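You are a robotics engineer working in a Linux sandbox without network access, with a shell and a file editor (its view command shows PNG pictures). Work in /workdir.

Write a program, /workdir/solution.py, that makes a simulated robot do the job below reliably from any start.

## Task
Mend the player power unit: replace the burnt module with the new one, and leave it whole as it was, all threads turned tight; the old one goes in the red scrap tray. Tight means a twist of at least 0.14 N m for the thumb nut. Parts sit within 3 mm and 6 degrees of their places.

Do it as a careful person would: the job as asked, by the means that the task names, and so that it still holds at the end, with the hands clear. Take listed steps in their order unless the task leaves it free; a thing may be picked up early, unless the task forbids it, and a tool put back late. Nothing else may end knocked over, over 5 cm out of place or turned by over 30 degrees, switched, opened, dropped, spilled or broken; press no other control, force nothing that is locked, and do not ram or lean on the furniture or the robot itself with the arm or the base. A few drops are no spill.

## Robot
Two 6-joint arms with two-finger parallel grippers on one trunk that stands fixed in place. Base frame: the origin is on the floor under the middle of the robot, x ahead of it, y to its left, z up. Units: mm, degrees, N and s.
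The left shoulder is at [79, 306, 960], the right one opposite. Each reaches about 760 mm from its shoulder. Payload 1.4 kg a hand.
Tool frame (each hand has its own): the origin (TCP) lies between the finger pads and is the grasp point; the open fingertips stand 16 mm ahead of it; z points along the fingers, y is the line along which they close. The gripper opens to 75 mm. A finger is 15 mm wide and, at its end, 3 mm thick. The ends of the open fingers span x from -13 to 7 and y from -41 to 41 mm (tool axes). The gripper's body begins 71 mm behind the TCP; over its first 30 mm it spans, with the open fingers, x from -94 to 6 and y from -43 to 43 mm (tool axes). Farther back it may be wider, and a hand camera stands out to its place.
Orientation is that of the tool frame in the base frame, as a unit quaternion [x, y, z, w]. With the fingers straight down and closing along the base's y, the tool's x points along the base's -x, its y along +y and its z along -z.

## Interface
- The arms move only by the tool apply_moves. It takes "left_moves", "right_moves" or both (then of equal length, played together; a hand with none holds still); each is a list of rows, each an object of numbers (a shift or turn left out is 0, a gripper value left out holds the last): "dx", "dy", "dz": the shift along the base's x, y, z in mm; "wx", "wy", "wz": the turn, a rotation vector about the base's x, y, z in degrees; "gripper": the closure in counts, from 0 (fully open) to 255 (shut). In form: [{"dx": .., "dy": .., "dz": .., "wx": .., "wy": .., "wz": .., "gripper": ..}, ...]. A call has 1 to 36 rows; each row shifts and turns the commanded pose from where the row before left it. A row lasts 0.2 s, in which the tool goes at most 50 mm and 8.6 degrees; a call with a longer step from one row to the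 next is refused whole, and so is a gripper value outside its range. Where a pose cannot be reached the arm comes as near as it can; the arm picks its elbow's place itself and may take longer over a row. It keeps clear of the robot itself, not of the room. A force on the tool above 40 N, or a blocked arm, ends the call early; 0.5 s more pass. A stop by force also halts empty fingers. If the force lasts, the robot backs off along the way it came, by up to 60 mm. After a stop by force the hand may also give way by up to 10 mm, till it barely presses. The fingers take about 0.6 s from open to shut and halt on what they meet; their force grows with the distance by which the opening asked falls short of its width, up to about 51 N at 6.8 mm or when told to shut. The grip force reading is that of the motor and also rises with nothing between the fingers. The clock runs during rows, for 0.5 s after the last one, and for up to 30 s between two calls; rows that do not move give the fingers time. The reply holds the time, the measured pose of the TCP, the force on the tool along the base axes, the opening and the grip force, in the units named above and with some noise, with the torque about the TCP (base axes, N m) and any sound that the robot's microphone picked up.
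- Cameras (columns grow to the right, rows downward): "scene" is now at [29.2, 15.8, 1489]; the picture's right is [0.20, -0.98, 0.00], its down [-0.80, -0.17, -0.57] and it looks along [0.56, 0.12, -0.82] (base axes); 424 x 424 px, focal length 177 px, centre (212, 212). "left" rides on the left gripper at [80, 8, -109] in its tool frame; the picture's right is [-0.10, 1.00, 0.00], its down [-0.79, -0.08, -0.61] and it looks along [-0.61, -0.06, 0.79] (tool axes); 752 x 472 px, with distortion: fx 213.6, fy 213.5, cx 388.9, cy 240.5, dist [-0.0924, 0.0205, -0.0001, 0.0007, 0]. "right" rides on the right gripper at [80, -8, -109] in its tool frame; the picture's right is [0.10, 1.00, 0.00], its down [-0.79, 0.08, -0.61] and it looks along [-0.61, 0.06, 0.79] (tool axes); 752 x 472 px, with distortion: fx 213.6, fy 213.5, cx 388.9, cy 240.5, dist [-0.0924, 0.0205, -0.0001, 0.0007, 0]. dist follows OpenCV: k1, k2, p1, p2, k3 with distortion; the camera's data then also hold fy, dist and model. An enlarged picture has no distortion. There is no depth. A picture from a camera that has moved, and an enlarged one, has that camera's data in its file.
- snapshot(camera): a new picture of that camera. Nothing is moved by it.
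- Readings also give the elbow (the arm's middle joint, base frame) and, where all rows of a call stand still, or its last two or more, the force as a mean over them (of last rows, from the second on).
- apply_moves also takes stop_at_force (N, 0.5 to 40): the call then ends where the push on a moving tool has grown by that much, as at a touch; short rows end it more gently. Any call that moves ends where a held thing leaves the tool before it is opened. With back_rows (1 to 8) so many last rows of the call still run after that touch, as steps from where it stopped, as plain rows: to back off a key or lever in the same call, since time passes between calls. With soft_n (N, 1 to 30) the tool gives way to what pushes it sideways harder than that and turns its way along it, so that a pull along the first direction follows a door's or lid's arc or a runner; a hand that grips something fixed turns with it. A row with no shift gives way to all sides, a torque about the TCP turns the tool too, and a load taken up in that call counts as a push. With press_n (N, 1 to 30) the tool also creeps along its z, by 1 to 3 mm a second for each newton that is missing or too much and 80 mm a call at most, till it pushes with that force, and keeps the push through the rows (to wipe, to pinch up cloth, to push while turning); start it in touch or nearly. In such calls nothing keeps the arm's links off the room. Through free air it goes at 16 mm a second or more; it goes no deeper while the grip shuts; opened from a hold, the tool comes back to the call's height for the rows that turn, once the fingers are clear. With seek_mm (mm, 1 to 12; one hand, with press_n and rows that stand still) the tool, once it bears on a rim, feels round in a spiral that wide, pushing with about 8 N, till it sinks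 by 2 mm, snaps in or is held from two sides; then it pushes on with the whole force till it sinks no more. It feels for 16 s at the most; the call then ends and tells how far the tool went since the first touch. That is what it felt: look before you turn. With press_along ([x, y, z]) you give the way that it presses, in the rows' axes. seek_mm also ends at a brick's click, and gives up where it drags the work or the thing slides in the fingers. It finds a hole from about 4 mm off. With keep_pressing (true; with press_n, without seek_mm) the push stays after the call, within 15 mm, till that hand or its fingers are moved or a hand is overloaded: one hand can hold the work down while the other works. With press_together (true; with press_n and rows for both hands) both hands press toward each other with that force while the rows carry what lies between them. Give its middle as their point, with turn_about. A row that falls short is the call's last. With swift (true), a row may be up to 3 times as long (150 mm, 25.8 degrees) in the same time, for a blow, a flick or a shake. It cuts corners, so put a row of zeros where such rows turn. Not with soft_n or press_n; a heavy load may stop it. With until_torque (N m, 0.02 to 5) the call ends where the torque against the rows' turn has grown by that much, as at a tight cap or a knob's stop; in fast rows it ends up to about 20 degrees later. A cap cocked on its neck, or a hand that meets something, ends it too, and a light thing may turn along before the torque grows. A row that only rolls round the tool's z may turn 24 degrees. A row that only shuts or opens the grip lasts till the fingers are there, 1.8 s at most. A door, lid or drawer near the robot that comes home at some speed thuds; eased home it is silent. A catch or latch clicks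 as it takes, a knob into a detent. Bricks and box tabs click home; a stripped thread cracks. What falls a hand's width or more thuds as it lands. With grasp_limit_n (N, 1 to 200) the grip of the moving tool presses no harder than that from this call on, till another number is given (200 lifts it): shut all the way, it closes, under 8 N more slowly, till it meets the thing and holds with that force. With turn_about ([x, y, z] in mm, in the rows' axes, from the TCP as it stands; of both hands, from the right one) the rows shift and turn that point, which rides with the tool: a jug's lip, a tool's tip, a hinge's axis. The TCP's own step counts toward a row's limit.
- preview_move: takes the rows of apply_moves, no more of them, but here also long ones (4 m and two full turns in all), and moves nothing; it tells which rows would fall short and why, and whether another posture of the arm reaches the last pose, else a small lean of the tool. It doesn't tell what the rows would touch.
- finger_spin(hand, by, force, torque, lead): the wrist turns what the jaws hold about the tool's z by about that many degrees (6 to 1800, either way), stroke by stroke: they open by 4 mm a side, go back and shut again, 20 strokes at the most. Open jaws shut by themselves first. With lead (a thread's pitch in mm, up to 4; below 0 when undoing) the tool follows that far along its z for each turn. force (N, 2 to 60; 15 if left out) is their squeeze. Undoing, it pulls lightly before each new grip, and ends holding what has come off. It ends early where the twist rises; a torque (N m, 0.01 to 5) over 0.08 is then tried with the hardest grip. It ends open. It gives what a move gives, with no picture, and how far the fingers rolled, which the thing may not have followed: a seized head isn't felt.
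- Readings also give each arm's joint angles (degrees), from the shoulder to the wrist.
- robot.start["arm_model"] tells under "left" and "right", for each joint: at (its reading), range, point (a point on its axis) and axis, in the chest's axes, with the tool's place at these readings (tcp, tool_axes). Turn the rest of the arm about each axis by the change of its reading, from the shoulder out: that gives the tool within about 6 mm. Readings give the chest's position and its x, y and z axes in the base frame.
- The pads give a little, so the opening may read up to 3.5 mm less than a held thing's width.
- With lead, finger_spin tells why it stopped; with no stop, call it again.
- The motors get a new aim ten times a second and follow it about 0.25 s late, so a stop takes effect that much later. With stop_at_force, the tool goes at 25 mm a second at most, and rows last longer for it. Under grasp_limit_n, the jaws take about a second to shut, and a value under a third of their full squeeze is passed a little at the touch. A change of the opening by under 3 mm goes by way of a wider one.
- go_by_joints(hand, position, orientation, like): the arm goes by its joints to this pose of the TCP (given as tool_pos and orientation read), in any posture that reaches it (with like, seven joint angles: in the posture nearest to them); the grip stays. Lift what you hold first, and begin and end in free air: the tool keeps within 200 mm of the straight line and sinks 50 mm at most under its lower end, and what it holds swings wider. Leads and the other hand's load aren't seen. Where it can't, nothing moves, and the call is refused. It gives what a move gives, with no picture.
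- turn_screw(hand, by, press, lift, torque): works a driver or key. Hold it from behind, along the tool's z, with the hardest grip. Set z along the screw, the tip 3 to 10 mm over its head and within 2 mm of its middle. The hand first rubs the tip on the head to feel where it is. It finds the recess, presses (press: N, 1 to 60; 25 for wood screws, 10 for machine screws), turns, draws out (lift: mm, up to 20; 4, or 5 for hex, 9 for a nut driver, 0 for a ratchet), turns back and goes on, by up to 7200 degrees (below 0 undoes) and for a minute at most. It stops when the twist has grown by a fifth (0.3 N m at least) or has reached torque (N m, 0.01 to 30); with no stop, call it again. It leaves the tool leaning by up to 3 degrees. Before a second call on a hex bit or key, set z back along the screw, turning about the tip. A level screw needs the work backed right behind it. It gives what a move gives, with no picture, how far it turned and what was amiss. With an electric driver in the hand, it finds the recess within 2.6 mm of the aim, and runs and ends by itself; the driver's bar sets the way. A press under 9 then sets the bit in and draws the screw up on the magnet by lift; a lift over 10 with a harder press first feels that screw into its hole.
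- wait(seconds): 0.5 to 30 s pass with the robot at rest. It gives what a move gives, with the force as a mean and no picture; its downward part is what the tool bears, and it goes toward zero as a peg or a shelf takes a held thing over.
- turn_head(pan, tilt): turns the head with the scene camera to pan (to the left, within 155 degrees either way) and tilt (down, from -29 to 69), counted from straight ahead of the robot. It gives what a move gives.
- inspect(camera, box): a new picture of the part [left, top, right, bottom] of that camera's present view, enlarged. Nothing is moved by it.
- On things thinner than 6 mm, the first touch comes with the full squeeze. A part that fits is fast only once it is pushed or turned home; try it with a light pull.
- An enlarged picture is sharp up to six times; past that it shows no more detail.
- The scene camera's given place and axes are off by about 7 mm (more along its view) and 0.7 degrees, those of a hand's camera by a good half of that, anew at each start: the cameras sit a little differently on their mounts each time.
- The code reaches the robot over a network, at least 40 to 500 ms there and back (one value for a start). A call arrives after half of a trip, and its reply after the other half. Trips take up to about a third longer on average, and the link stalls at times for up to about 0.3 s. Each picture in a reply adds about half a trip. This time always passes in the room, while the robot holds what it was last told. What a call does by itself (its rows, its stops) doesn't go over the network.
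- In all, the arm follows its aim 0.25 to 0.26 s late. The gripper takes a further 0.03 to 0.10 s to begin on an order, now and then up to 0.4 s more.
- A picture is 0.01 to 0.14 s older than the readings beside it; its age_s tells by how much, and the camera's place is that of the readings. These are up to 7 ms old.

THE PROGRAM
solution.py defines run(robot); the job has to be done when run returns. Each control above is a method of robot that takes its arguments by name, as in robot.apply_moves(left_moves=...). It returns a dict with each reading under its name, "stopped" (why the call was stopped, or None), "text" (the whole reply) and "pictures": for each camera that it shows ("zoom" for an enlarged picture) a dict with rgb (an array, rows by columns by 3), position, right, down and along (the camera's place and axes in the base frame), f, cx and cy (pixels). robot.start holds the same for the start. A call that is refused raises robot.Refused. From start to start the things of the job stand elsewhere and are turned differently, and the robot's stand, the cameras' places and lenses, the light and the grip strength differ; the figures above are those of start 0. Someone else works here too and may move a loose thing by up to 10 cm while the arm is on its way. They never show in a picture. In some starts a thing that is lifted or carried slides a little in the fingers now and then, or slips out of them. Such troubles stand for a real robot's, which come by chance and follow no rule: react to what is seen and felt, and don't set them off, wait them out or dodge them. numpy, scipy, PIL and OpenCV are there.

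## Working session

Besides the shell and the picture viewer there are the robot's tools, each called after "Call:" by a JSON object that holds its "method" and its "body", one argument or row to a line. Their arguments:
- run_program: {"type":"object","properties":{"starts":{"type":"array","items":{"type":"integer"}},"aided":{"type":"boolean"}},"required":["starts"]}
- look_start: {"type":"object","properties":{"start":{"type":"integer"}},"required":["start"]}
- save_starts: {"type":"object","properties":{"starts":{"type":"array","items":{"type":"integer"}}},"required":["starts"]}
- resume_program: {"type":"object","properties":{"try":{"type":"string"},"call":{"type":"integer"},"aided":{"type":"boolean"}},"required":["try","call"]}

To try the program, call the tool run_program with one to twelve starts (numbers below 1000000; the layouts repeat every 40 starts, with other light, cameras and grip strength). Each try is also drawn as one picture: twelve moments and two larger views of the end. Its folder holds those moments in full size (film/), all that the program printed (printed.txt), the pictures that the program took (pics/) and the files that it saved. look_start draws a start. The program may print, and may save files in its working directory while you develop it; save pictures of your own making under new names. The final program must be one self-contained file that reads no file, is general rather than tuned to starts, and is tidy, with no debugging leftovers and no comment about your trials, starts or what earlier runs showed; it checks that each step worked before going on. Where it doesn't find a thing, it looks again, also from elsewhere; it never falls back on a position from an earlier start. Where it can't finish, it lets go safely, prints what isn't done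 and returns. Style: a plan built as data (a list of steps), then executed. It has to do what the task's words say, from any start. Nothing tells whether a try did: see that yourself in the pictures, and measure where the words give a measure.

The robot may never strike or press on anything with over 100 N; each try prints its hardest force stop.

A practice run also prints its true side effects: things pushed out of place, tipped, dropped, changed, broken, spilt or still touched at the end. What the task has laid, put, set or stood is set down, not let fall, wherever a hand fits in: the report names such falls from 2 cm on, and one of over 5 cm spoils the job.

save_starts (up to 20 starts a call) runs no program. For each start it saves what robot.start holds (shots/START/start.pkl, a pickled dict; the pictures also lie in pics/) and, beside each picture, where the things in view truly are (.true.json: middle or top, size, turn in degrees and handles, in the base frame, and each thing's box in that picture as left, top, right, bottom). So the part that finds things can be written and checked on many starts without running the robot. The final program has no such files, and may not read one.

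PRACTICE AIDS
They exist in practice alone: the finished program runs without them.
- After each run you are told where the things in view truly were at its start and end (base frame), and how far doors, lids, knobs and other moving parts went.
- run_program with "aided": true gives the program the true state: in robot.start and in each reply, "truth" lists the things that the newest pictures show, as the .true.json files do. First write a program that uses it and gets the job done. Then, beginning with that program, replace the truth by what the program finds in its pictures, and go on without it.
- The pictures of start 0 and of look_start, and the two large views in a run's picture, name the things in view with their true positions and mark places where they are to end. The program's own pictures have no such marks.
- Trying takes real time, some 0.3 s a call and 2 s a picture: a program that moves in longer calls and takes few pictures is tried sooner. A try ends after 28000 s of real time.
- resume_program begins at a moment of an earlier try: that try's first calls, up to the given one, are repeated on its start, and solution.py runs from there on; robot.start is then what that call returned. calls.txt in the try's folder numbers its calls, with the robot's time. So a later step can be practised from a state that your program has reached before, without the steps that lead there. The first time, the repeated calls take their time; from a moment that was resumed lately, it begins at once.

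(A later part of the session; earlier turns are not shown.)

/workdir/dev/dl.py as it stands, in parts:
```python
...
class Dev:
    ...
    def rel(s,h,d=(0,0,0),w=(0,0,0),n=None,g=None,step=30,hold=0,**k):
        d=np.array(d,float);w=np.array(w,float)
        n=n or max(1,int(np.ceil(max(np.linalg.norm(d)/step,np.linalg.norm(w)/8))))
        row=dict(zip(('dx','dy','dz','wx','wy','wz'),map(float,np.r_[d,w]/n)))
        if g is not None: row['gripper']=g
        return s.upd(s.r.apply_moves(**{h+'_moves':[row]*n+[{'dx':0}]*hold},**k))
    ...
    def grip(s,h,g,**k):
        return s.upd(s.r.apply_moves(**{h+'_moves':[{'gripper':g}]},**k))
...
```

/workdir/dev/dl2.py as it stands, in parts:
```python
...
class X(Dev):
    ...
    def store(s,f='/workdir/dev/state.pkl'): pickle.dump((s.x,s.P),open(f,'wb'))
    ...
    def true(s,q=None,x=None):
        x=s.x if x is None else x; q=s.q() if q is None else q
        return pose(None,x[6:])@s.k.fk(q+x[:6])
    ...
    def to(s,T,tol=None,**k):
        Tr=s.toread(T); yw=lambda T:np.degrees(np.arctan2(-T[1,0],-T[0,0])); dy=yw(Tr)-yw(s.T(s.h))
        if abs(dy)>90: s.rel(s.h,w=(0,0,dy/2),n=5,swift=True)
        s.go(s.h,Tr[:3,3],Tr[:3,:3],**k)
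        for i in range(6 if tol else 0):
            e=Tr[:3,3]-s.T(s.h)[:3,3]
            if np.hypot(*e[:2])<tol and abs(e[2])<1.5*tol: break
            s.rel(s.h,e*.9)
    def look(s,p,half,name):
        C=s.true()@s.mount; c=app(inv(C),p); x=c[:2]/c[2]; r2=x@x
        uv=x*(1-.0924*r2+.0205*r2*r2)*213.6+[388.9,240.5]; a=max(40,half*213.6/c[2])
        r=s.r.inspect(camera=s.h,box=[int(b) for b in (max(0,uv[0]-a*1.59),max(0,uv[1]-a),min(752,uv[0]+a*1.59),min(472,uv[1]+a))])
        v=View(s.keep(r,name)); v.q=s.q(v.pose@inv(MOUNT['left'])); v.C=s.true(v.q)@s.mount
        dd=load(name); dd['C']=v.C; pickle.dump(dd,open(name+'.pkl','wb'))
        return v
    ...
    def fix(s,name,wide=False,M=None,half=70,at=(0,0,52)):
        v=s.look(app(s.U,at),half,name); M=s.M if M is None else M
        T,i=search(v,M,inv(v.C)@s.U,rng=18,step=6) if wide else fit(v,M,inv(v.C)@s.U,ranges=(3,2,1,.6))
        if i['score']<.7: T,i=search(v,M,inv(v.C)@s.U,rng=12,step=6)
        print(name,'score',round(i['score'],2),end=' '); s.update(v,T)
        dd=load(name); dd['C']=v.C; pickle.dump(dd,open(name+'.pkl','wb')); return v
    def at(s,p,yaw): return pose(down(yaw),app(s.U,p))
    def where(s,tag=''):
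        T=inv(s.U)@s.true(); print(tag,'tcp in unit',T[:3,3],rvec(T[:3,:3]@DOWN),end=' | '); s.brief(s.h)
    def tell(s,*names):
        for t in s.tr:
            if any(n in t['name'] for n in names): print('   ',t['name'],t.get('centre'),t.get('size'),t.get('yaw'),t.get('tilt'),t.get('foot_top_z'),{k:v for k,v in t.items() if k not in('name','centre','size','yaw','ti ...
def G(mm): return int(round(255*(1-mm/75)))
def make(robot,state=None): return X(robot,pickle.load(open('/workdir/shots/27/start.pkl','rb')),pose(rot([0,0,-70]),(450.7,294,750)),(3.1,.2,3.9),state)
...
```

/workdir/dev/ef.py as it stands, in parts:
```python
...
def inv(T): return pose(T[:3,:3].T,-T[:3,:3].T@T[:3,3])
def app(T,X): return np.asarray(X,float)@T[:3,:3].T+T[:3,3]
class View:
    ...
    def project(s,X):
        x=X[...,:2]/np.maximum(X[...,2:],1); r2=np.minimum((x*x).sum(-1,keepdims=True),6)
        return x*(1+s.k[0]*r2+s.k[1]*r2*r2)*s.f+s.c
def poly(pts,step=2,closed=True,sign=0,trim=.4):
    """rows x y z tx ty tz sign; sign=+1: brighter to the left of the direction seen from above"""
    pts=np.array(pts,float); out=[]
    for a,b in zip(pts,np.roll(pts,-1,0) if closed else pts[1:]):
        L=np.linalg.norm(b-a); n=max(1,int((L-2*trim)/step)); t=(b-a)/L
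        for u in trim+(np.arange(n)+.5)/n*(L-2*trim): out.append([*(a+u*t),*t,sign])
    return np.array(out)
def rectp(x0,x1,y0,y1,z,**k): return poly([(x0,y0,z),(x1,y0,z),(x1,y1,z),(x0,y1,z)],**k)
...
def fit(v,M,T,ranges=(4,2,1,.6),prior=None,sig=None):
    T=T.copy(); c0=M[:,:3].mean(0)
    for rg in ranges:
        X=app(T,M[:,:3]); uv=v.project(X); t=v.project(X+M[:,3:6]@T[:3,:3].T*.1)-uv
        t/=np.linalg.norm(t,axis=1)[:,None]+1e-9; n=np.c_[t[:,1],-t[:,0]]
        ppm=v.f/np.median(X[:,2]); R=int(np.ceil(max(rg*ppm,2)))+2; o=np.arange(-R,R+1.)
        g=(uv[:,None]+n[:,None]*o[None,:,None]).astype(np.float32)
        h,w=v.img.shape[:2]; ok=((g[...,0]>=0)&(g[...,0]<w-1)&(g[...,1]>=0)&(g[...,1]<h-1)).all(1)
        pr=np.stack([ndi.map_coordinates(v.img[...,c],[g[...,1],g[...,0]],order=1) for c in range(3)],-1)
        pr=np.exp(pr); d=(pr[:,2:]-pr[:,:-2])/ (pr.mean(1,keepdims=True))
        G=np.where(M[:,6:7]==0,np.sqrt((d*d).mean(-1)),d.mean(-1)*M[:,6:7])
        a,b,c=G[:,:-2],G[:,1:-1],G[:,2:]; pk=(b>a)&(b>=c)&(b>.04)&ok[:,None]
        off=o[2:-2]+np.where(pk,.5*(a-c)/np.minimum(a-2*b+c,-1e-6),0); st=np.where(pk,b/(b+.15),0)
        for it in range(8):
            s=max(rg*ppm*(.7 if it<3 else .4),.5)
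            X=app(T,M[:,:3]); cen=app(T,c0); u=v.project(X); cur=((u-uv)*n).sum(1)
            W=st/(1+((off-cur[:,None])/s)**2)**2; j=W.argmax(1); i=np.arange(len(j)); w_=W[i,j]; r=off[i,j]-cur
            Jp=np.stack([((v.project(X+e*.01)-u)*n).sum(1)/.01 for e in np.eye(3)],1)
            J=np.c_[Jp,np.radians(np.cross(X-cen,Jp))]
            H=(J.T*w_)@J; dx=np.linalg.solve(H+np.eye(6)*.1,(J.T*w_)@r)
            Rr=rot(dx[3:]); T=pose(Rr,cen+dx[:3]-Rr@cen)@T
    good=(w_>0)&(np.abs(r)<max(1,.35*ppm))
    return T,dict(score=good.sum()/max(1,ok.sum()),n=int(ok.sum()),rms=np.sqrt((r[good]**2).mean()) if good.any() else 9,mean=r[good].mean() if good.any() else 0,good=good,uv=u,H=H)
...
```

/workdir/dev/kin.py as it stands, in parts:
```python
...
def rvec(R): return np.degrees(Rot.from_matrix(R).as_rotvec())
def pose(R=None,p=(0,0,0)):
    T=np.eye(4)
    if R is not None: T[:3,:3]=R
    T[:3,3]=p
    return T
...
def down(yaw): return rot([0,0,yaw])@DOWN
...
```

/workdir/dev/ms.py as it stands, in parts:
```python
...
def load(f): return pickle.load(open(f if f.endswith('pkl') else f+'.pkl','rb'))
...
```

View /workdir/v.png

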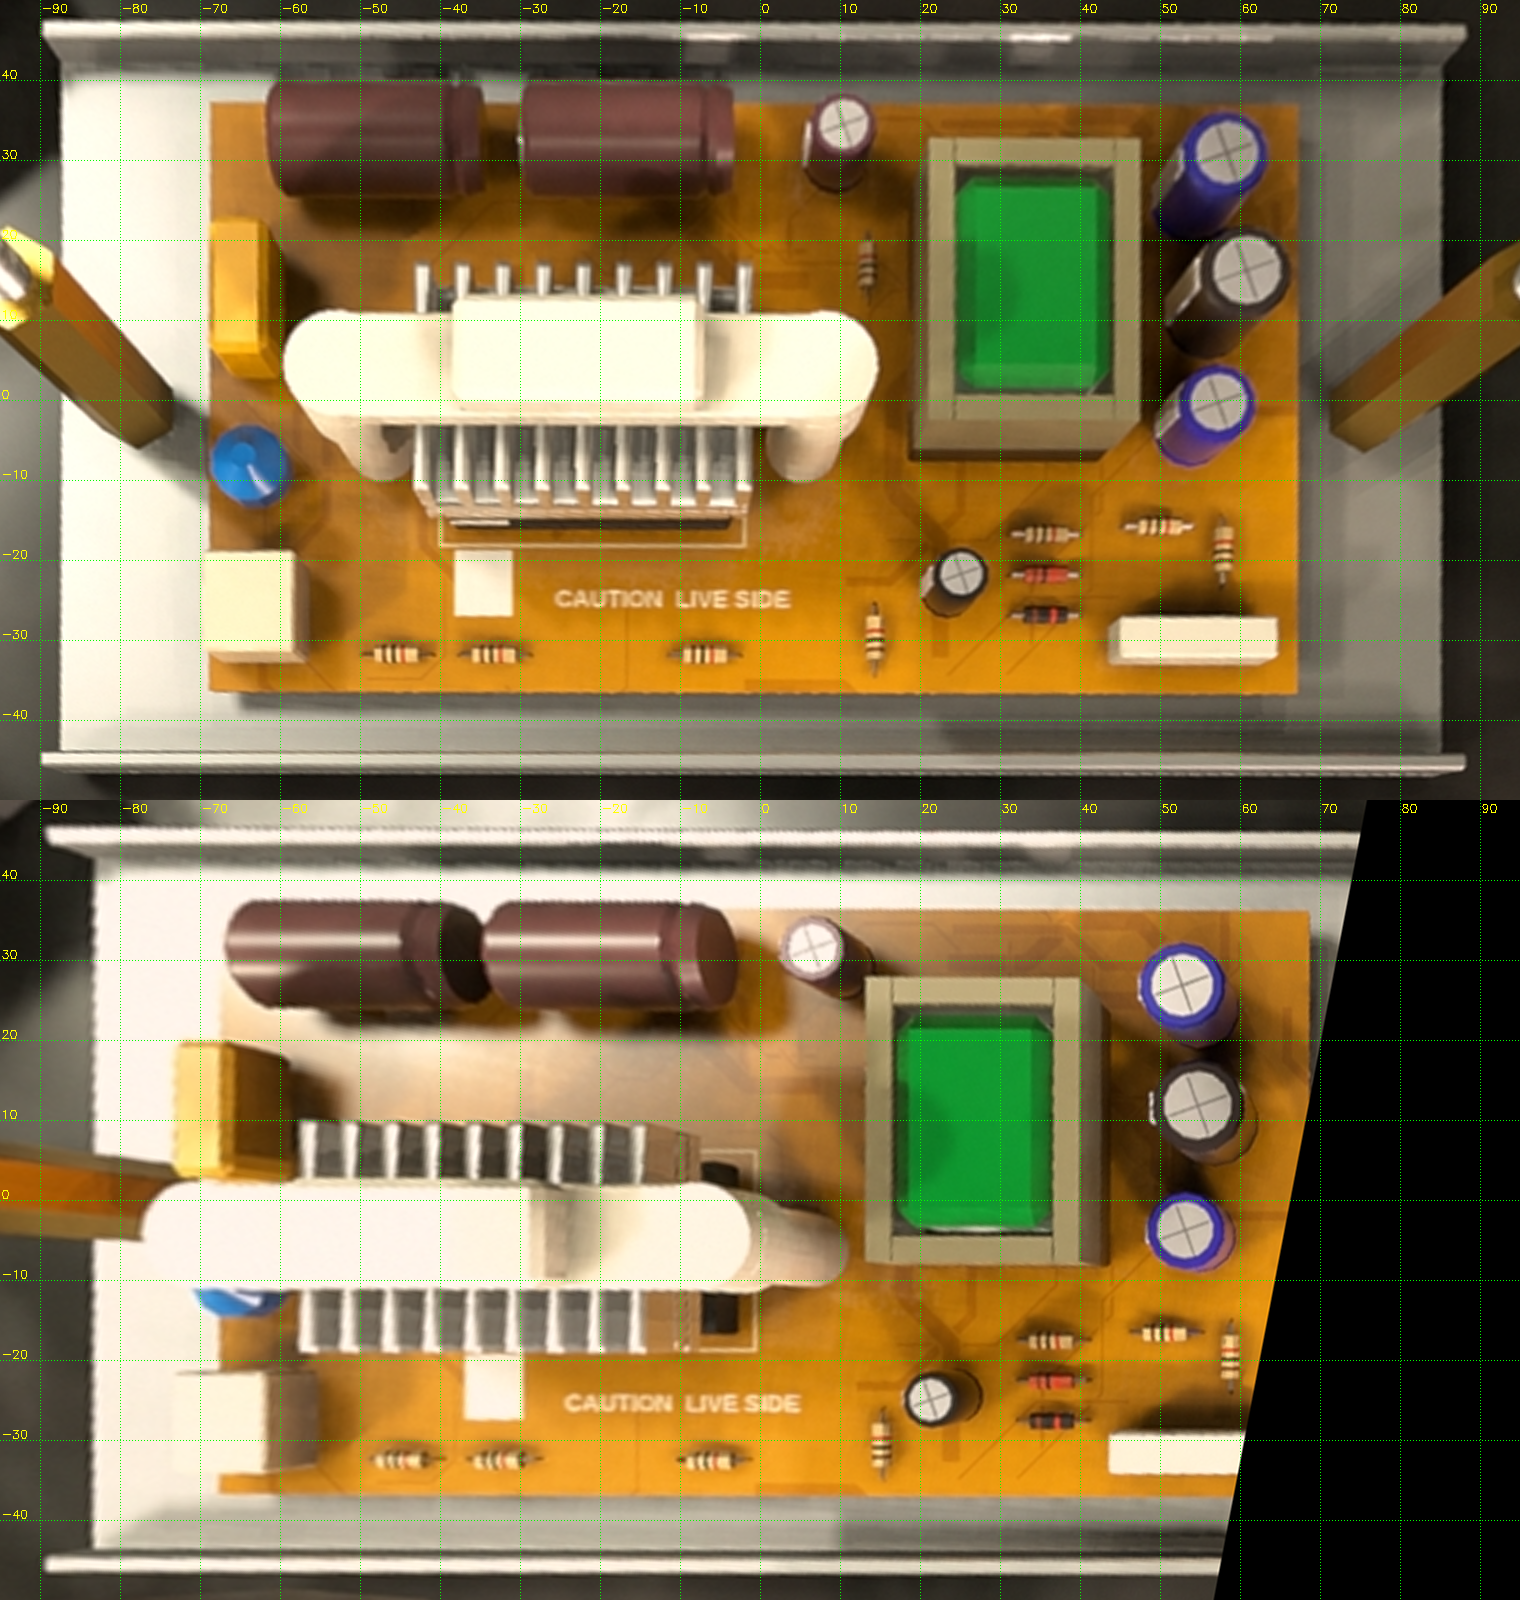

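```bash
cd /workdir/dev; python3 - <<'E'
s=open('ef.py').read()
s=s.replace("out.append([*(a+u*t),*t,sign])","out.append([*(a+u*t),*t,*(np.array(sign,float)*(np.ones(3)/3 if np.isscalar(sign) else 1))])")
s=s.replace("G=np.where(M[:,6:7]==0,np.sqrt((d*d).mean(-1)),d.mean(-1)*M[:,6:7])","G=np.where(~M[:,6:9].any(1)[:,None],np.sqrt((d*d).mean(-1)),(d*M[:,None,6:9]).sum(-1))")
s=s.replace("(pr.mean(1,keepdims=True))","((pr[:,2:]+pr[:,:-2])/4+pr.mean(1,keepdims=True)/2)")
s+='''
ORANGE=np.array([.7,0,-.7]); GREEN=np.array([-.5,1,-.5])*.7
def circ(x,y,z,r,sign,n=16):
    a=np.arange(n)*2*np.pi/n; w=np.array(sign,float)*(np.ones(3)/3 if np.isscalar(sign) else 1)
    return np.c_[x+r*np.cos(a),y+r*np.sin(a),np.full(n,z),-np.sin(a),np.cos(a),0*a,np.tile(w,(n,1))]
def case_model0():
    m=[rectp(-68,68,-37,37,9,sign=ORANGE,step=2),rectp(-37.5,-30,-27.2,-19,9,sign=-ORANGE,step=1.5)]
    m+=[poly([(88,46,11.5),(-88,46,11.5)],closed=False,sign=1,step=3),poly([(-88,-46,11.5),(88,-46,11.5)],closed=False,sign=1,step=3)]
    return np.vstack(m)
'''
open('ef.py','w').write(s)
E
cat > t9.py <<'E'
from ef import *
np.set_printoptions(suppress=True,precision=2,linewidth=150)
U=pose(rot([0,0,-69.3]),(450.8,294.3,750))
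R='../runs/013_start27/'
for f in ('g0','g1','g2','g3'):
    d=load(R+f); v=View(d['pic']); T,i=fit(v,case_model0(),inv(d['C'])@U,ranges=(3,2,1,.6)); W=inv(U)@d['C']@T; print(f,W[:3,3],rvec(W[:3,:3]),i['score'],i['rms'])
E
python3 t9.py
cat > ../solution.py <<'E'
import sys; sys.path.insert(0,'/workdir/dev')
from dl2 import *
def run(robot):
    d=make(robot,'/workdir/dev/s013.pkl'); h='left'; Y=-69.3
    d.U=pose(rot([0,0,Y]),(450.8,294.3,750)); d.M=case_model0(); S=np.array([-20,-6,0])
    for name,tip,w,park,foot in (('clamp',39.5,11,(330,240),30),('sink',27,25,(370,170),25),('burnt',18,20,(325,170),14)):
        z=tip+15
        d.to(d.at(S+[0,0,z+35],Y),g=G(w+12)); d.fix(name+'a',at=(0,0,20)); d.look(app(d.U,S+[0,0,25]),25,name+'a1')
        d.to(d.at(S+[0,0,z],Y),tol=.7); d.fix(name+'b',at=(0,0,20)); d.to(d.at(S+[0,0,z],Y),tol=.7); d.where()
        d.grip(h,G(w-6)); d.where()
        for i in range(6):
            d.rel(h,(0,0,5),n=3); d.where()
        d.look(d.true()[:3,3]-[0,0,15],25,name+'c'); d.tell('case',name)
        d.to(d.at(S+[0,0,110],Y))
        d.to(pose(down(Y),(*park,860))); d.to(pose(down(Y),(*park,750+z-foot+8)),tol=1)
        d.rel(h,(0,0,-12),n=6,stop_at_force=6); d.where('down'); d.grip(h,G(w+12)); d.rel(h,(0,0,40)); d.look((*park,757),25,name+'d'); d.tell(name)
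        d.to(pose(down(10),(*park,810))); d.look((*park,757),25,name+'e');d.to(pose(down(10),(*park,860)))
        d.to(d.at(S+[0,0,90],20)); d.fix(name+'f',at=(0,0,20)); d.look(app(d.U,S+[0,0,25]),25,name+'g')
    d.to(d.at(S+[0,0,70],Y)); d.fix('ha',at=(0,0,20)); d.look(app(d.U,S+[0,0,15]),20,'hb')
    d.store()
E
```

```text
g0 [-0.87  0.37 -0.47] [-0.76  0.23 -0.02] 0.6952662721893491 0.29213318590722426
g1 [-1.22  0.43 -0.55] [-0.58 -0.15 -0.24] 0.7597173144876325 0.43603639295244545
g2 [ 0.3  -0.19 -1.12] [-1.31  1.11 -0.04] 0.7353951890034365 0.5337915056136763
g3 [ 0.01 -0.27  0.2 ] [ 0.29 -0.15 -0.29] 0.5414201183431953 0.3887379452044869
```

Call:
{"method": "resume_program", "body": {
  "try": "runs/013_start27",
  "call": 170,
  "aided": true
}}

```text
start 27: the program ran to its end; ended at 365 s after 114 calls; force stops 4, the hardest at 50 N; side effects: none; picture: runs/014_start27/film.png
truly, at the start (base frame, mm): power unit case middle [451.0, 294.0, 780.0], turned -70.0 degrees; vented cover middle [451.0, 294.0, 793.0], turned -70.0 degrees; new module middle [464.0, 141.0, 757.0], turned 73.0 degrees; thumb nut middle [424.0, 367.0, 809.0], turned -70.0 degrees; thumb nut middle [477.0, 221.0, 809.0], turned -70.0 degrees; red scrap tray top [397.0, -35.0, 754.0], turned 7.0 degrees; scrap tray middle [397.0, -35.0, 760.0], turned 7.0 degrees; parts pad middle [515.0, -55.0, 754.0], turned -90.0 degrees; power unit leaflet middle [420.0, -326.0, 883.0], turned -92.0 degrees
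truly, at the end (base frame, mm): power unit case middle [350.0, 222.0, 787.0], turned -69.0 degrees; heat sink middle [338.0, 238.0, 789.0], turned -69.0 degrees; vented cover middle [417.0, 490.0, 777.0], turned -30.0 degrees; new module middle [464.0, 141.0, 757.0], turned 73.0 degrees; heat sink clamp middle [338.0, 238.0, 797.0], turned -69.0 degrees; thumb nut middle [328.0, 370.0, 757.0], turned -8.0 degrees; thumb nut middle [334.0, 289.0, 757.0], turned 11.0 degrees; red scrap tray top [397.0, -35.0, 754.0], turned 7.0 degrees; scrap tray middle [397.0, -35.0, 760.0], turned 7.0 degrees; parts pad middle [515.0, -55.0, 754.0], turned -90.0 degrees; power unit leaflet middle [420.0, -326.0, 883.0], turned -92.0 degrees; player front panel middle [722.0, 172.0, 789.0], turned -5.0 degrees; tweezers leg middle [764.0, 409.0, 755.0], turned to -0.0 degrees (shut 0.0, open 4.0)
truly, parts that move: tweezers leg turns from 0 (shut) to 4 (open) degrees: -0 at the start, -0 to -0 on the way, -0 at the end
sinkf score 0.08 innov [ 18.04  24.59 -15.53 -13.     7.4   -6.08]
burnta score 0.05 innov [ 1.28 -3.66  4.79 -2.2  -0.45  1.75]
burntb score 0.03 innov [ -2.04 -12.68   4.6   -2.03  -1.06   1.5 ]
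 tcp in unit [-20.29  -5.43  32.95] [-0.06  0.01 -0.19] |  t 338.3 left [388.7, 337.0, 807.7] rv [ 12.8   3.3 -69. ] F [-0.9, -0.5, -0.5] M [-0.03, -0.01, 0.01] op 31.9 0.0 stop None ['stops so far: 4, the hardest at 50 N']
 tcp in unit [-19.97  -5.27  33.22] [-0.05  0.18 -0.18] |  t 339.5 left [389.1, 336.8, 808.1] rv [ 12.9   3.4 -69. ] F [-1.1, 0.1, 0.8] M [-0.01, -0.03, -0.03] op 14.0 0.0 stop None ['stops so far: 4, the hardest at 50 N']
 tcp in unit [-21.04  -6.17  34.85] [-0.5   0.24 -0.29] |  t 340.6 left [387.9, 337.4, 809.4] rv [ 12.6   3.8 -69.1] F [-0.1, 0.0, 0.0] M [0.01, -0.01, 0.03] op 14.0 0.1 stop None ['stops so far: 4, the hardest at 50 N']
 tcp in unit [-21.64  -6.55  39.68] [-0.64  0.42 -0.21] |  t 341.8 left [387.3, 337.8, 813.6] rv [ 12.6   4.  -69.1] F [0.4, -0.7, 0.2] M [-0.03, -0.02, -0.01] op 14.0 0.1 stop None ['stops so far: 4, the hardest at 50 N']
 tcp in unit [-21.16  -6.26  45.89] [-0.57  0.33 -0.28] |  t 342.9 left [387.6, 337.5, 818.9] rv [ 12.6   3.9 -69.1] F [0.6, 0.4, -0.5] M [0.0, 0.02, 0.0] op 14.0 0.1 stop None ['stops so far: 4, the hardest at 50 N']
 tcp in unit [-21.37  -6.24  52.55] [-0.56  0.33 -0.28] |  t 344.1 left [387.4, 337.7, 824.6] rv [ 12.6   3.9 -69.1] F [0.5, 0.0, 0.0] M [0.01, -0.03, -0.01] op 14.0 0.1 stop None ['stops so far: 4, the hardest at 50 N']
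 tcp in unit [-21.37  -6.27  58.24] [-0.56  0.33 -0.28] |  t 345.3 left [387.3, 337.7, 829.5] rv [ 12.6   3.9 -69.1] F [-1.1, 0.7, -1.1] M [-0.02, -0.01, 0.0] op 14.0 0.1 stop None ['stops so far: 4, the hardest at 50 N']
 tcp in unit [-21.05  -6.39  63.79] [-0.57  0.34 -0.28] |  t 346.4 left [387.3, 337.4, 834.3] rv [ 12.6   3.9 -69.1] F [-0.4, 0.3, -1.1] M [-0.01, 0.0, 0.01] op 14.0 0.0 stop None ['stops so far: 4, the hardest at 50 N']
    power unit case [350.0, 222.0, 787.0] [176.0, 92.0, 61.0] -69.0 5 [749.0, 824.0] {}
down tcp in unit [  72.26 -160.51   12.63] [-0.04  0.08  0.23] |  t 354.4 left [292.7, 218.0, 779.7] rv [ 12.9  -2.9 -68.6] F [-0.1, 0.0, 0.2] M [0.0, 0.03, 0.01] op 14.0 0.0 stop None ['stops so far: 4, the hardest at 50 N']
    burnt module [337.0, 239.0, 778.0] [32.0, 20.0, 14.0] -69.0 5 [770.0, 787.0] {}
burntf score 0.08 innov [ 22.55   0.6  -13.53  -0.26  16.61  -3.29]
ha score 0.06 innov [-10.98 -20.71   2.45   8.86  -0.1    1.86]
```

```bash
cd /workdir; tail -2 runs/013_start27/calls.txt; d=$(ls -d runs/*|tail -1); cut -c1-220 $d/printed.txt | sed 's/left \[[^]]*\] rv \[[^]]*\]//' | head -36
```

```text
169 260.4 s inspect
170 260.5 s inspect
clampa score 0.7 innov [ 2.02  0.36 -0.13 -0.45  1.38  0.37]
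clampb score 0.56 innov [-4.64 -4.34 -1.06  1.7  -4.43  0.22]
 tcp in unit [-20.22  -5.54  54.78] [0.42 0.29 0.03] |  t 269.5  F [0.7, 0.5, -0.1] M [-0.02, 0.0, 0.03] op 22.4 0.1 stop None []
 tcp in unit [-20.1   -7.93  55.19] [ 0.04  0.44 -0.14] |  t 270.4  F [0.9, -0.6, 1.0] M [-0.02, -0.02, -0.03] op 9.9 44.9 stop None []
 tcp in unit [-20.3   -8.17  55.04] [-0.18  0.56 -0.15] |  t 271.6  F [1.0, 0.0, -3.2] M [0.02, 0.02, -0.06] op 9.9 44.6 stop None []
 tcp in unit [-20.41  -8.97  55.4 ] [-0.34  0.59 -0.15] |  t 272.8  F [0.1, 0.4, -3.7] M [0.05, -0.03, 0.02] op 9.9 45.1 stop None []
 tcp in unit [-22.08 -11.94  56.57] [-1.24  0.68  0.01] |  t 273.9  F [-0.5, -0.4, -3.7] M [0.06, 0.02, 0.01] op 9.9 44.6 stop None []
 tcp in unit [-22.1  -13.88  60.04] [-1.62  0.83 -0.09] |  t 275.1  F [-0.4, -0.8, -4.0] M [0.07, 0.06, 0.01] op 9.9 44.6 stop None []
 tcp in unit [-22.36 -13.21  65.01] [-1.78  0.87 -0.1 ] |  t 276.2  F [0.2, -0.4, -4.9] M [0.09, 0.02, -0.04] op 9.9 44.0 stop None []
 tcp in unit [-22.09 -13.08  69.73] [-1.78  0.86 -0.1 ] |  t 277.4  F [-0.6, 0.7, -3.7] M [0.11, 0.08, 0.01] op 9.9 43.8 stop None []
    power unit case [444.0, 293.0, 795.0] [176.0, 92.0, 61.0] -69.0 3 [761.0, 828.0] {}
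    heat sink clamp [432.0, 310.0, 804.0] [63.0, 11.0, 18.0] -69.0 3 [794.0, 813.0] {}
down tcp in unit [  10.64 -130.63   61.26] [3.46 2.24 0.38] |  t 287.8  F [0.4, -0.4, 0.8] M [-0.17, 0.02, 0.0] op 9.9 44.8 stop stopped in row 4 (left hand): the force on
    heat sink clamp [337.0, 237.0, 797.0] [63.0, 11.0, 18.0] -69.0 5 [785.0, 808.0] {}
clampf score 0.04 innov [11.19 -4.3  -0.66  1.44  0.91  4.56]
sinka score 0.04 innov [  2.31 -10.48   5.33  -1.3    0.19  -0.07]
sinkb score 0.06 innov [ 8.56 -9.01 -9.29 -1.06 -0.57  3.29]
 tcp in unit [-20.41  -5.79  42.52] [-0.64  0.14 -0.01] |  t 305.7  F [0.3, -0.5, -0.4] M [0.0, -0.04, 0.01] op 36.9 0.0 stop None ['stops so far: 3, the hardest at 50 N']
 tcp in unit [-20.14  -6.21  41.81] [-0.64  0.14 -0.1 ] |  t 306.7  F [0.2, 0.8, 0.4] M [0.0, 0.02, -0.01] op 19.1 0.1 stop None ['stops so far: 3, the hardest at 50 N']
 tcp in unit [-20.26  -6.47  45.47] [-0.58  0.04 -0.01] |  t 307.9  F [0.0, 0.3, -0.4] M [-0.01, -0.01, -0.02] op 19.1 0.1 stop None ['stops so far: 3, the hardest at 50 N
 tcp in unit [-20.59  -6.67  50.78] [-0.58  0.04 -0.01] |  t 309.0  F [0.2, -0.2, 0.0] M [0.0, -0.01, 0.0] op 19.1 0.1 stop None ['stops so far: 3, the hardest at 50 N']
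 tcp in unit [-20.82  -7.68  56.17] [-0.74  0.09 -0.01] |  t 310.1  F [0.1, -0.3, -0.5] M [0.02, 0.03, 0.02] op 19.1 0.0 stop None ['stops so far: 3, the hardest at 50 N']
 tcp in unit [-20.56  -7.41  61.47] [-0.64  0.14 -0.01] |  t 311.3  F [-0.2, 0.8, -0.4] M [0.0, -0.01, 0.01] op 19.1 0.1 stop None ['stops so far: 3, the hardest at 50 N']
 tcp in unit [-20.65  -7.31  67.3 ] [-0.58  0.04 -0.01] |  t 312.5  F [0.2, 0.0, -0.1] M [-0.04, 0.02, 0.0] op 19.1 0.1 stop None ['stops so far: 3, the hardest at 50 N']
 tcp in unit [-20.93  -6.94  72.03] [-0.64  0.14 -0.01] |  t 313.6  F [-1.0, -0.2, -0.8] M [0.02, 0.0, 0.01] op 19.1 0.1 stop None ['stops so far: 3, the hardest at 50 N']
    power unit case [350.0, 222.0, 787.0] [176.0, 92.0, 61.0] -69.0 5 [749.0, 824.0] {}
    heat sink [338.0, 238.0, 789.0] [37.0, 25.0, 13.0] -69.0 5 [781.0, 797.0] {}
down tcp in unit [  85.58 -122.13   42.25] [2.24 3.72 0.09] |  t 323.6  F [0.3, -0.8, 3.8] M [0.02, -0.03, 0.0] op 18.9 0.1 stop stopped in row 5 (left hand): the force on
    heat sink [338.0, 238.0, 789.0] [37.0, 25.0, 13.0] -69.0 5 [781.0, 797.0] {}
    heat sink clamp [338.0, 238.0, 797.0] [63.0, 11.0, 18.0] -69.0 5 [785.0, 808.0] {}
sinkf score 0.08 innov [ 18.04  24.59 -15.53 -13.     7.4   -6.08]
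burnta score 0.05 innov [ 1.28 -3.66  4.79 -2.2  -0.45  1.75]
burntb score 0.03 innov [ -2.04 -12.68   4.6   -2.03  -1.06   1.5 ]
 tcp in unit [-20.29  -5.43  32.95] [-0.06  0.01 -0.19] |  t 338.3  F [-0.9, -0.5, -0.5] M [-0.03, -0.01, 0.01] op 31.9 0.0 stop None ['stops so far: 4, the hardest at 50 
 tcp in unit [-19.97  -5.27  33.22] [-0.05  0.18 -0.18] |  t 339.5  F [-1.1, 0.1, 0.8] M [-0.01, -0.03, -0.03] op 14.0 0.0 stop None ['stops so far: 4, the hardest at 50 N
 tcp in unit [-21.04  -6.17  34.85] [-0.5   0.24 -0.29] |  t 340.6  F [-0.1, 0.0, 0.0] M [0.01, -0.01, 0.03] op 14.0 0.1 stop None ['stops so far: 4, the hardest at 50 N']
```

```bash
cd /workdir/dev; cat > t10.py <<'E'
from ef import *
from scipy.optimize import least_squares
np.set_printoptions(suppress=True,precision=2,linewidth=150)
U=pose(rot([0,0,-69.3]),(450.8,294.3,750))
R='../runs/013_start27/'
V=[];
for f in ('g0','g2'):
    d=load(R+f); T0=inv(d['C'])@U; v=View(d['pic']); V.append((v,T0))
def px(k,u,v_):  # pixel in the stacked rectified picture
    return V[k][0].project(app(V[k][1],[-95+u/8,50-(v_-800*k)/8,9]))
pts={'pcb-+':((209,102),None),'pcb++':((1298,104),(1309,911)),'pcb--':((209,690),(219,1492)),'pcb+-':((1298,694),None),
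'mk--':((455,615),(465,1419)),'mk+-':((513,616),(523,1420)),
'wall-+':((43,22),(46,828)),'wall--':((42,763),(46,1568)),'floor-+':((61,67),(95,866)),
'tr-+':((929,139),(865,976)),'tr++':((1141,139),(1079,978)),'tr--':((928,418),(865,1262)),'tr+-':((1141,420),(1079,1265)),
'c1':((843,124),(813,950)),'c2':((1228,151),(1183,985)),'c3':((1247,270),(1198,1106)),'c4':((1221,403),(1186,1229)),'c5':((961,573),(930,1400)),
'res-+':((1120,617),(1109,1432)),'res--':((1120,654),(1109,1473)),'conn++':((293,550),(264,1372)),'conn+-':((293,648),(264,1474)),
'sink--':((416,491),(300,1352)),'sink-+':((416,265),(300,1121)),'sink+-':((752,490),(645,1352)),'sink++':((752,263),(645,1125)),
'yel-+':((214,221),(178,1044)),'yel+-':((268,348),(222,1166))}
for n,(a,b) in pts.items():
    if b is None: continue
    o=[px(0,*a),px(1,*b)]
    s=least_squares(lambda X:np.concatenate([V[k][0].project(app(V[k][1],X))-o[k] for k in (0,1)]),[0,0,10.]); print(n,s.x,np.abs(s.fun).max().round(1))
E
python3 t10.py
```

```text
pcb++ [68.28 37.18  6.74] 2.0
pcb-- [-69.11 -36.25   7.45] 1.0
mk-- [-38.07 -26.95   7.56] 1.3
mk+- [-30.78 -27.08   7.53] 1.4
wall-+ [-89.41  46.84   9.16] 0.8
wall-- [-89.59 -45.56   9.  ] 1.0
floor-+ [-89.42  44.41   2.14] 1.3
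tr-+ [18.86 24.73 25.57] 1.3
tr++ [43.4  24.53 25.68] 1.7
tr-- [18.84 -7.79 25.85] 2.0
tr+- [43.42 -8.16 26.08] 2.2
c1 [ 9.76 29.75 17.82] 1.9
c2 [54.7  24.61 21.92] 2.1
c3 [56.61 10.32 22.94] 2.0
c4 [54.69 -3.88 19.15] 1.4
c5 [ 23.91 -24.01  18.18] 1.8
res-+ [ 44.26 -28.28  12.97] 1.5
res-- [ 44.28 -33.07  13.4 ] 2.2
conn++ [-56.53 -20.77  16.9 ] 1.2
conn+- [-56.35 -32.75  17.34] 1.8
sink-- [-39.2  -18.14  35.01] 1.1
sink-+ [-39.25   6.88  34.86] 0.8
sink+- [ -1.99 -18.05  34.51] 1.5
sink++ [-1.96  6.77 34.74] 2.0
yel-+ [-65.72  18.3   18.3 ] 1.0
yel+- [-59.21   3.12  19.45] 0.2
```

```bash
cd /workdir; ls; ls dev runs; cat solution.py; cat dev/dl2.py
```

```text
dev
mont.py
pics
runs
shots
solution.py
start0
tab.py
v.png
dev:
__pycache__
dl.py
dl2.py
ef.py
k27.pkl
kin.py
lay.py
ms.py
s009.pkl
s012.pkl
s013.pkl
state.pkl
t1.py
t10.py
t2.py
t3.py
t4.py
t5.py
t6.py
t7.py
t8.py
t9.py

runs:
002_start1
004_start0
005_start0
006_start27
007_start27
008_start27
009_start27
010_start27
011_start27
012_start27
013_start27
014_start27
import sys; sys.path.insert(0,'/workdir/dev')
from dl2 import *
def run(robot):
    d=make(robot,'/workdir/dev/s013.pkl'); h='left'; Y=-69.3
    d.U=pose(rot([0,0,Y]),(450.8,294.3,750)); d.M=case_model0(); S=np.array([-20,-6,0])
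    for name,tip,w,park,foot in (('clamp',39.5,11,(330,240),30),('sink',27,25,(370,170),25),('burnt',18,20,(325,170),14)):
        z=tip+15
        d.to(d.at(S+[0,0,z+35],Y),g=G(w+12)); d.fix(name+'a',at=(0,0,20)); d.look(app(d.U,S+[0,0,25]),25,name+'a1')
        d.to(d.at(S+[0,0,z],Y),tol=.7); d.fix(name+'b',at=(0,0,20)); d.to(d.at(S+[0,0,z],Y),tol=.7); d.where()
        d.grip(h,G(w-6)); d.where()
        for i in range(6):
            d.rel(h,(0,0,5),n=3); d.where()
        d.look(d.true()[:3,3]-[0,0,15],25,name+'c'); d.tell('case',name)
        d.to(d.at(S+[0,0,110],Y))
        d.to(pose(down(Y),(*park,860))); d.to(pose(down(Y),(*park,750+z-foot+8)),tol=1)
        d.rel(h,(0,0,-12),n=6,stop_at_force=6); d.where('down'); d.grip(h,G(w+12)); d.rel(h,(0,0,40)); d.look((*park,757),25,name+'d'); d.tell(name)
        d.to(pose(down(10),(*park,810))); d.look((*park,757),25,name+'e');d.to(pose(down(10),(*park,860)))
        d.to(d.at(S+[0,0,90],20)); d.fix(name+'f',at=(0,0,20)); d.look(app(d.U,S+[0,0,25]),25,name+'g')
    d.to(d.at(S+[0,0,70],Y)); d.fix('ha',at=(0,0,20)); d.look(app(d.U,S+[0,0,15]),20,'hb')
    d.store()
"""exploration helpers with the joint-offset filter"""
from dl import *
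from ef import *
np.set_printoptions(suppress=True,precision=2,linewidth=150)
MOUNT={'left':pose(rot([-28.42,-31.39,91.82]),(80.3,7.9,-109.3))}
class X(Dev):
    def __init__(s,robot,start,U,off,state=None):
        super().__init__(robot); s.h='left'; s.k=Kin(start,'left'); s.U=U; s.mount=MOUNT['left']@pose(None,off)
        s.x=np.zeros(9); s.P=np.diag([2.]*6+[5.]*3)**2; s.qo=None; s.M=cover_model()
        if state: s.x,s.P=pickle.load(open(state,'rb'))
    def store(s,f='/workdir/dev/state.pkl'): pickle.dump((s.x,s.P),open(f,'wb'))
    def q(s,Tr=None): return s.k.ik(s.T(s.h) if Tr is None else Tr,np.array(s.last[s.h+'_joint angles'])[s.k.J])[0]
    def true(s,q=None,x=None):
        x=s.x if x is None else x; q=s.q() if q is None else q
        return pose(None,x[6:])@s.k.fk(q+x[:6])
    def toread(s,T):
        q=s.q()+s.x[:6]; q[5]=np.degrees(np.arctan2(-T[1,0],-T[0,0]))+q[0]; q,e=s.k.ik(pose(None,-s.x[6:])@T,q)
        if e>1: print('IK miss',e)
        return s.k.fk(q-s.x[:6])
    def to(s,T,tol=None,**k):
        Tr=s.toread(T); yw=lambda T:np.degrees(np.arctan2(-T[1,0],-T[0,0])); dy=yw(Tr)-yw(s.T(s.h))
        if abs(dy)>90: s.rel(s.h,w=(0,0,dy/2),n=5,swift=True)
        s.go(s.h,Tr[:3,3],Tr[:3,:3],**k)
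        for i in range(6 if tol else 0):
            e=Tr[:3,3]-s.T(s.h)[:3,3]
            if np.hypot(*e[:2])<tol and abs(e[2])<1.5*tol: break
            s.rel(s.h,e*.9)
    def look(s,p,half,name):
        C=s.true()@s.mount; c=app(inv(C),p); x=c[:2]/c[2]; r2=x@x
        uv=x*(1-.0924*r2+.0205*r2*r2)*213.6+[388.9,240.5]; a=max(40,half*213.6/c[2])
        r=s.r.inspect(camera=s.h,box=[int(b) for b in (max(0,uv[0]-a*1.59),max(0,uv[1]-a),min(752,uv[0]+a*1.59),min(472,uv[1]+a))])
        v=View(s.keep(r,name)); v.q=s.q(v.pose@inv(MOUNT['left'])); v.C=s.true(v.q)@s.mount
        dd=load(name); dd['C']=v.C; pickle.dump(dd,open(name+'.pkl','wb'))
        return v
    def update(s,v,T):
        Z=s.U@inv(T)@inv(s.mount)
        if s.qo is not None:
            dq=np.abs(v.q-s.qo); s.P=s.P+np.diag(np.r_[.05+.008*dq.max()*np.ones(6),[.3]*3])**2
        s.qo=v.q; x0=s.x.copy()
        def res(x):
            F=s.true(v.q,x); return np.r_[Z[:3,3]-F[:3,3],rvec(Z[:3,:3]@F[:3,:3].T)]
        print('innov',res(x0))
        for i in range(3):
            r=res(s.x); H=np.stack([(r-res(s.x+e*.01))/.01 for e in np.eye(9)],1)
            K=s.P@H.T@np.linalg.inv(H@s.P@H.T+np.diag([.2]*3+[.15]*3)**2); s.x=x0+K@(r+H@(s.x-x0))
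        s.P=(np.eye(9)-K@H)@s.P; v.C=s.true(v.q)@s.mount
    def fix(s,name,wide=False,M=None,half=70,at=(0,0,52)):
        v=s.look(app(s.U,at),half,name); M=s.M if M is None else M
        T,i=search(v,M,inv(v.C)@s.U,rng=18,step=6) if wide else fit(v,M,inv(v.C)@s.U,ranges=(3,2,1,.6))
        if i['score']<.7: T,i=search(v,M,inv(v.C)@s.U,rng=12,step=6)
        print(name,'score',round(i['score'],2),end=' '); s.update(v,T)
        dd=load(name); dd['C']=v.C; pickle.dump(dd,open(name+'.pkl','wb')); return v
    def at(s,p,yaw): return pose(down(yaw),app(s.U,p))
    def where(s,tag=''):
        T=inv(s.U)@s.true(); print(tag,'tcp in unit',T[:3,3],rvec(T[:3,:3]@DOWN),end=' | '); s.brief(s.h)
    def tell(s,*names):
        for t in s.tr:
            if any(n in t['name'] for n in names): print('   ',t['name'],t.get('centre'),t.get('size'),t.get('yaw'),t.get('tilt'),t.get('foot_top_z'),{k:v for k,v in t.items() if k not in('name','centre','size','yaw','tilt','foot_top_z')})
def G(mm): return int(round(255*(1-mm/75)))
def make(robot,state=None): return X(robot,pickle.load(open('/workdir/shots/27/start.pkl','rb')),pose(rot([0,0,-70]),(450.7,294,750)),(3.1,.2,3.9),state)
def rows_between(poses):
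    out=[]
    for A,B in zip(poses,poses[1:]):
        out.append(dict(zip(('dx','dy','dz','wx','wy','wz'),map(float,np.r_[B[:3,3]-A[:3,3],rvec(B[:3,:3]@A[:3,:3].T)]))))
    return out
def arc(d,p,y0,y1,dz=0,step=22):
    n=int(np.ceil(abs(y1-y0)/step)); q=d.q()+d.x[:6]; q[5]=y0+q[0]; P=[]
    for i in range(n+1):
        T=d.at(np.array(p)+[0,0,dz*i/n],y0+(y1-y0)*i/n); q,e=d.k.ik(pose(None,-d.x[6:])@T,q); P.append(d.k.fk(q-d.x[:6]))
    return P
def stroke(d,p,y0,y1,dz,grip=19.5):
    A=arc(d,p,y0,y1,dz); B=arc(d,np.array(p)+[0,0,dz],y1,y0)
    rows=[{'gripper':G(grip)}]+rows_between(A)+[{'dx':0},{'gripper':G(31)}]+rows_between(B)
    return d.upd(d.r.apply_moves(left_moves=rows,swift=True))
```

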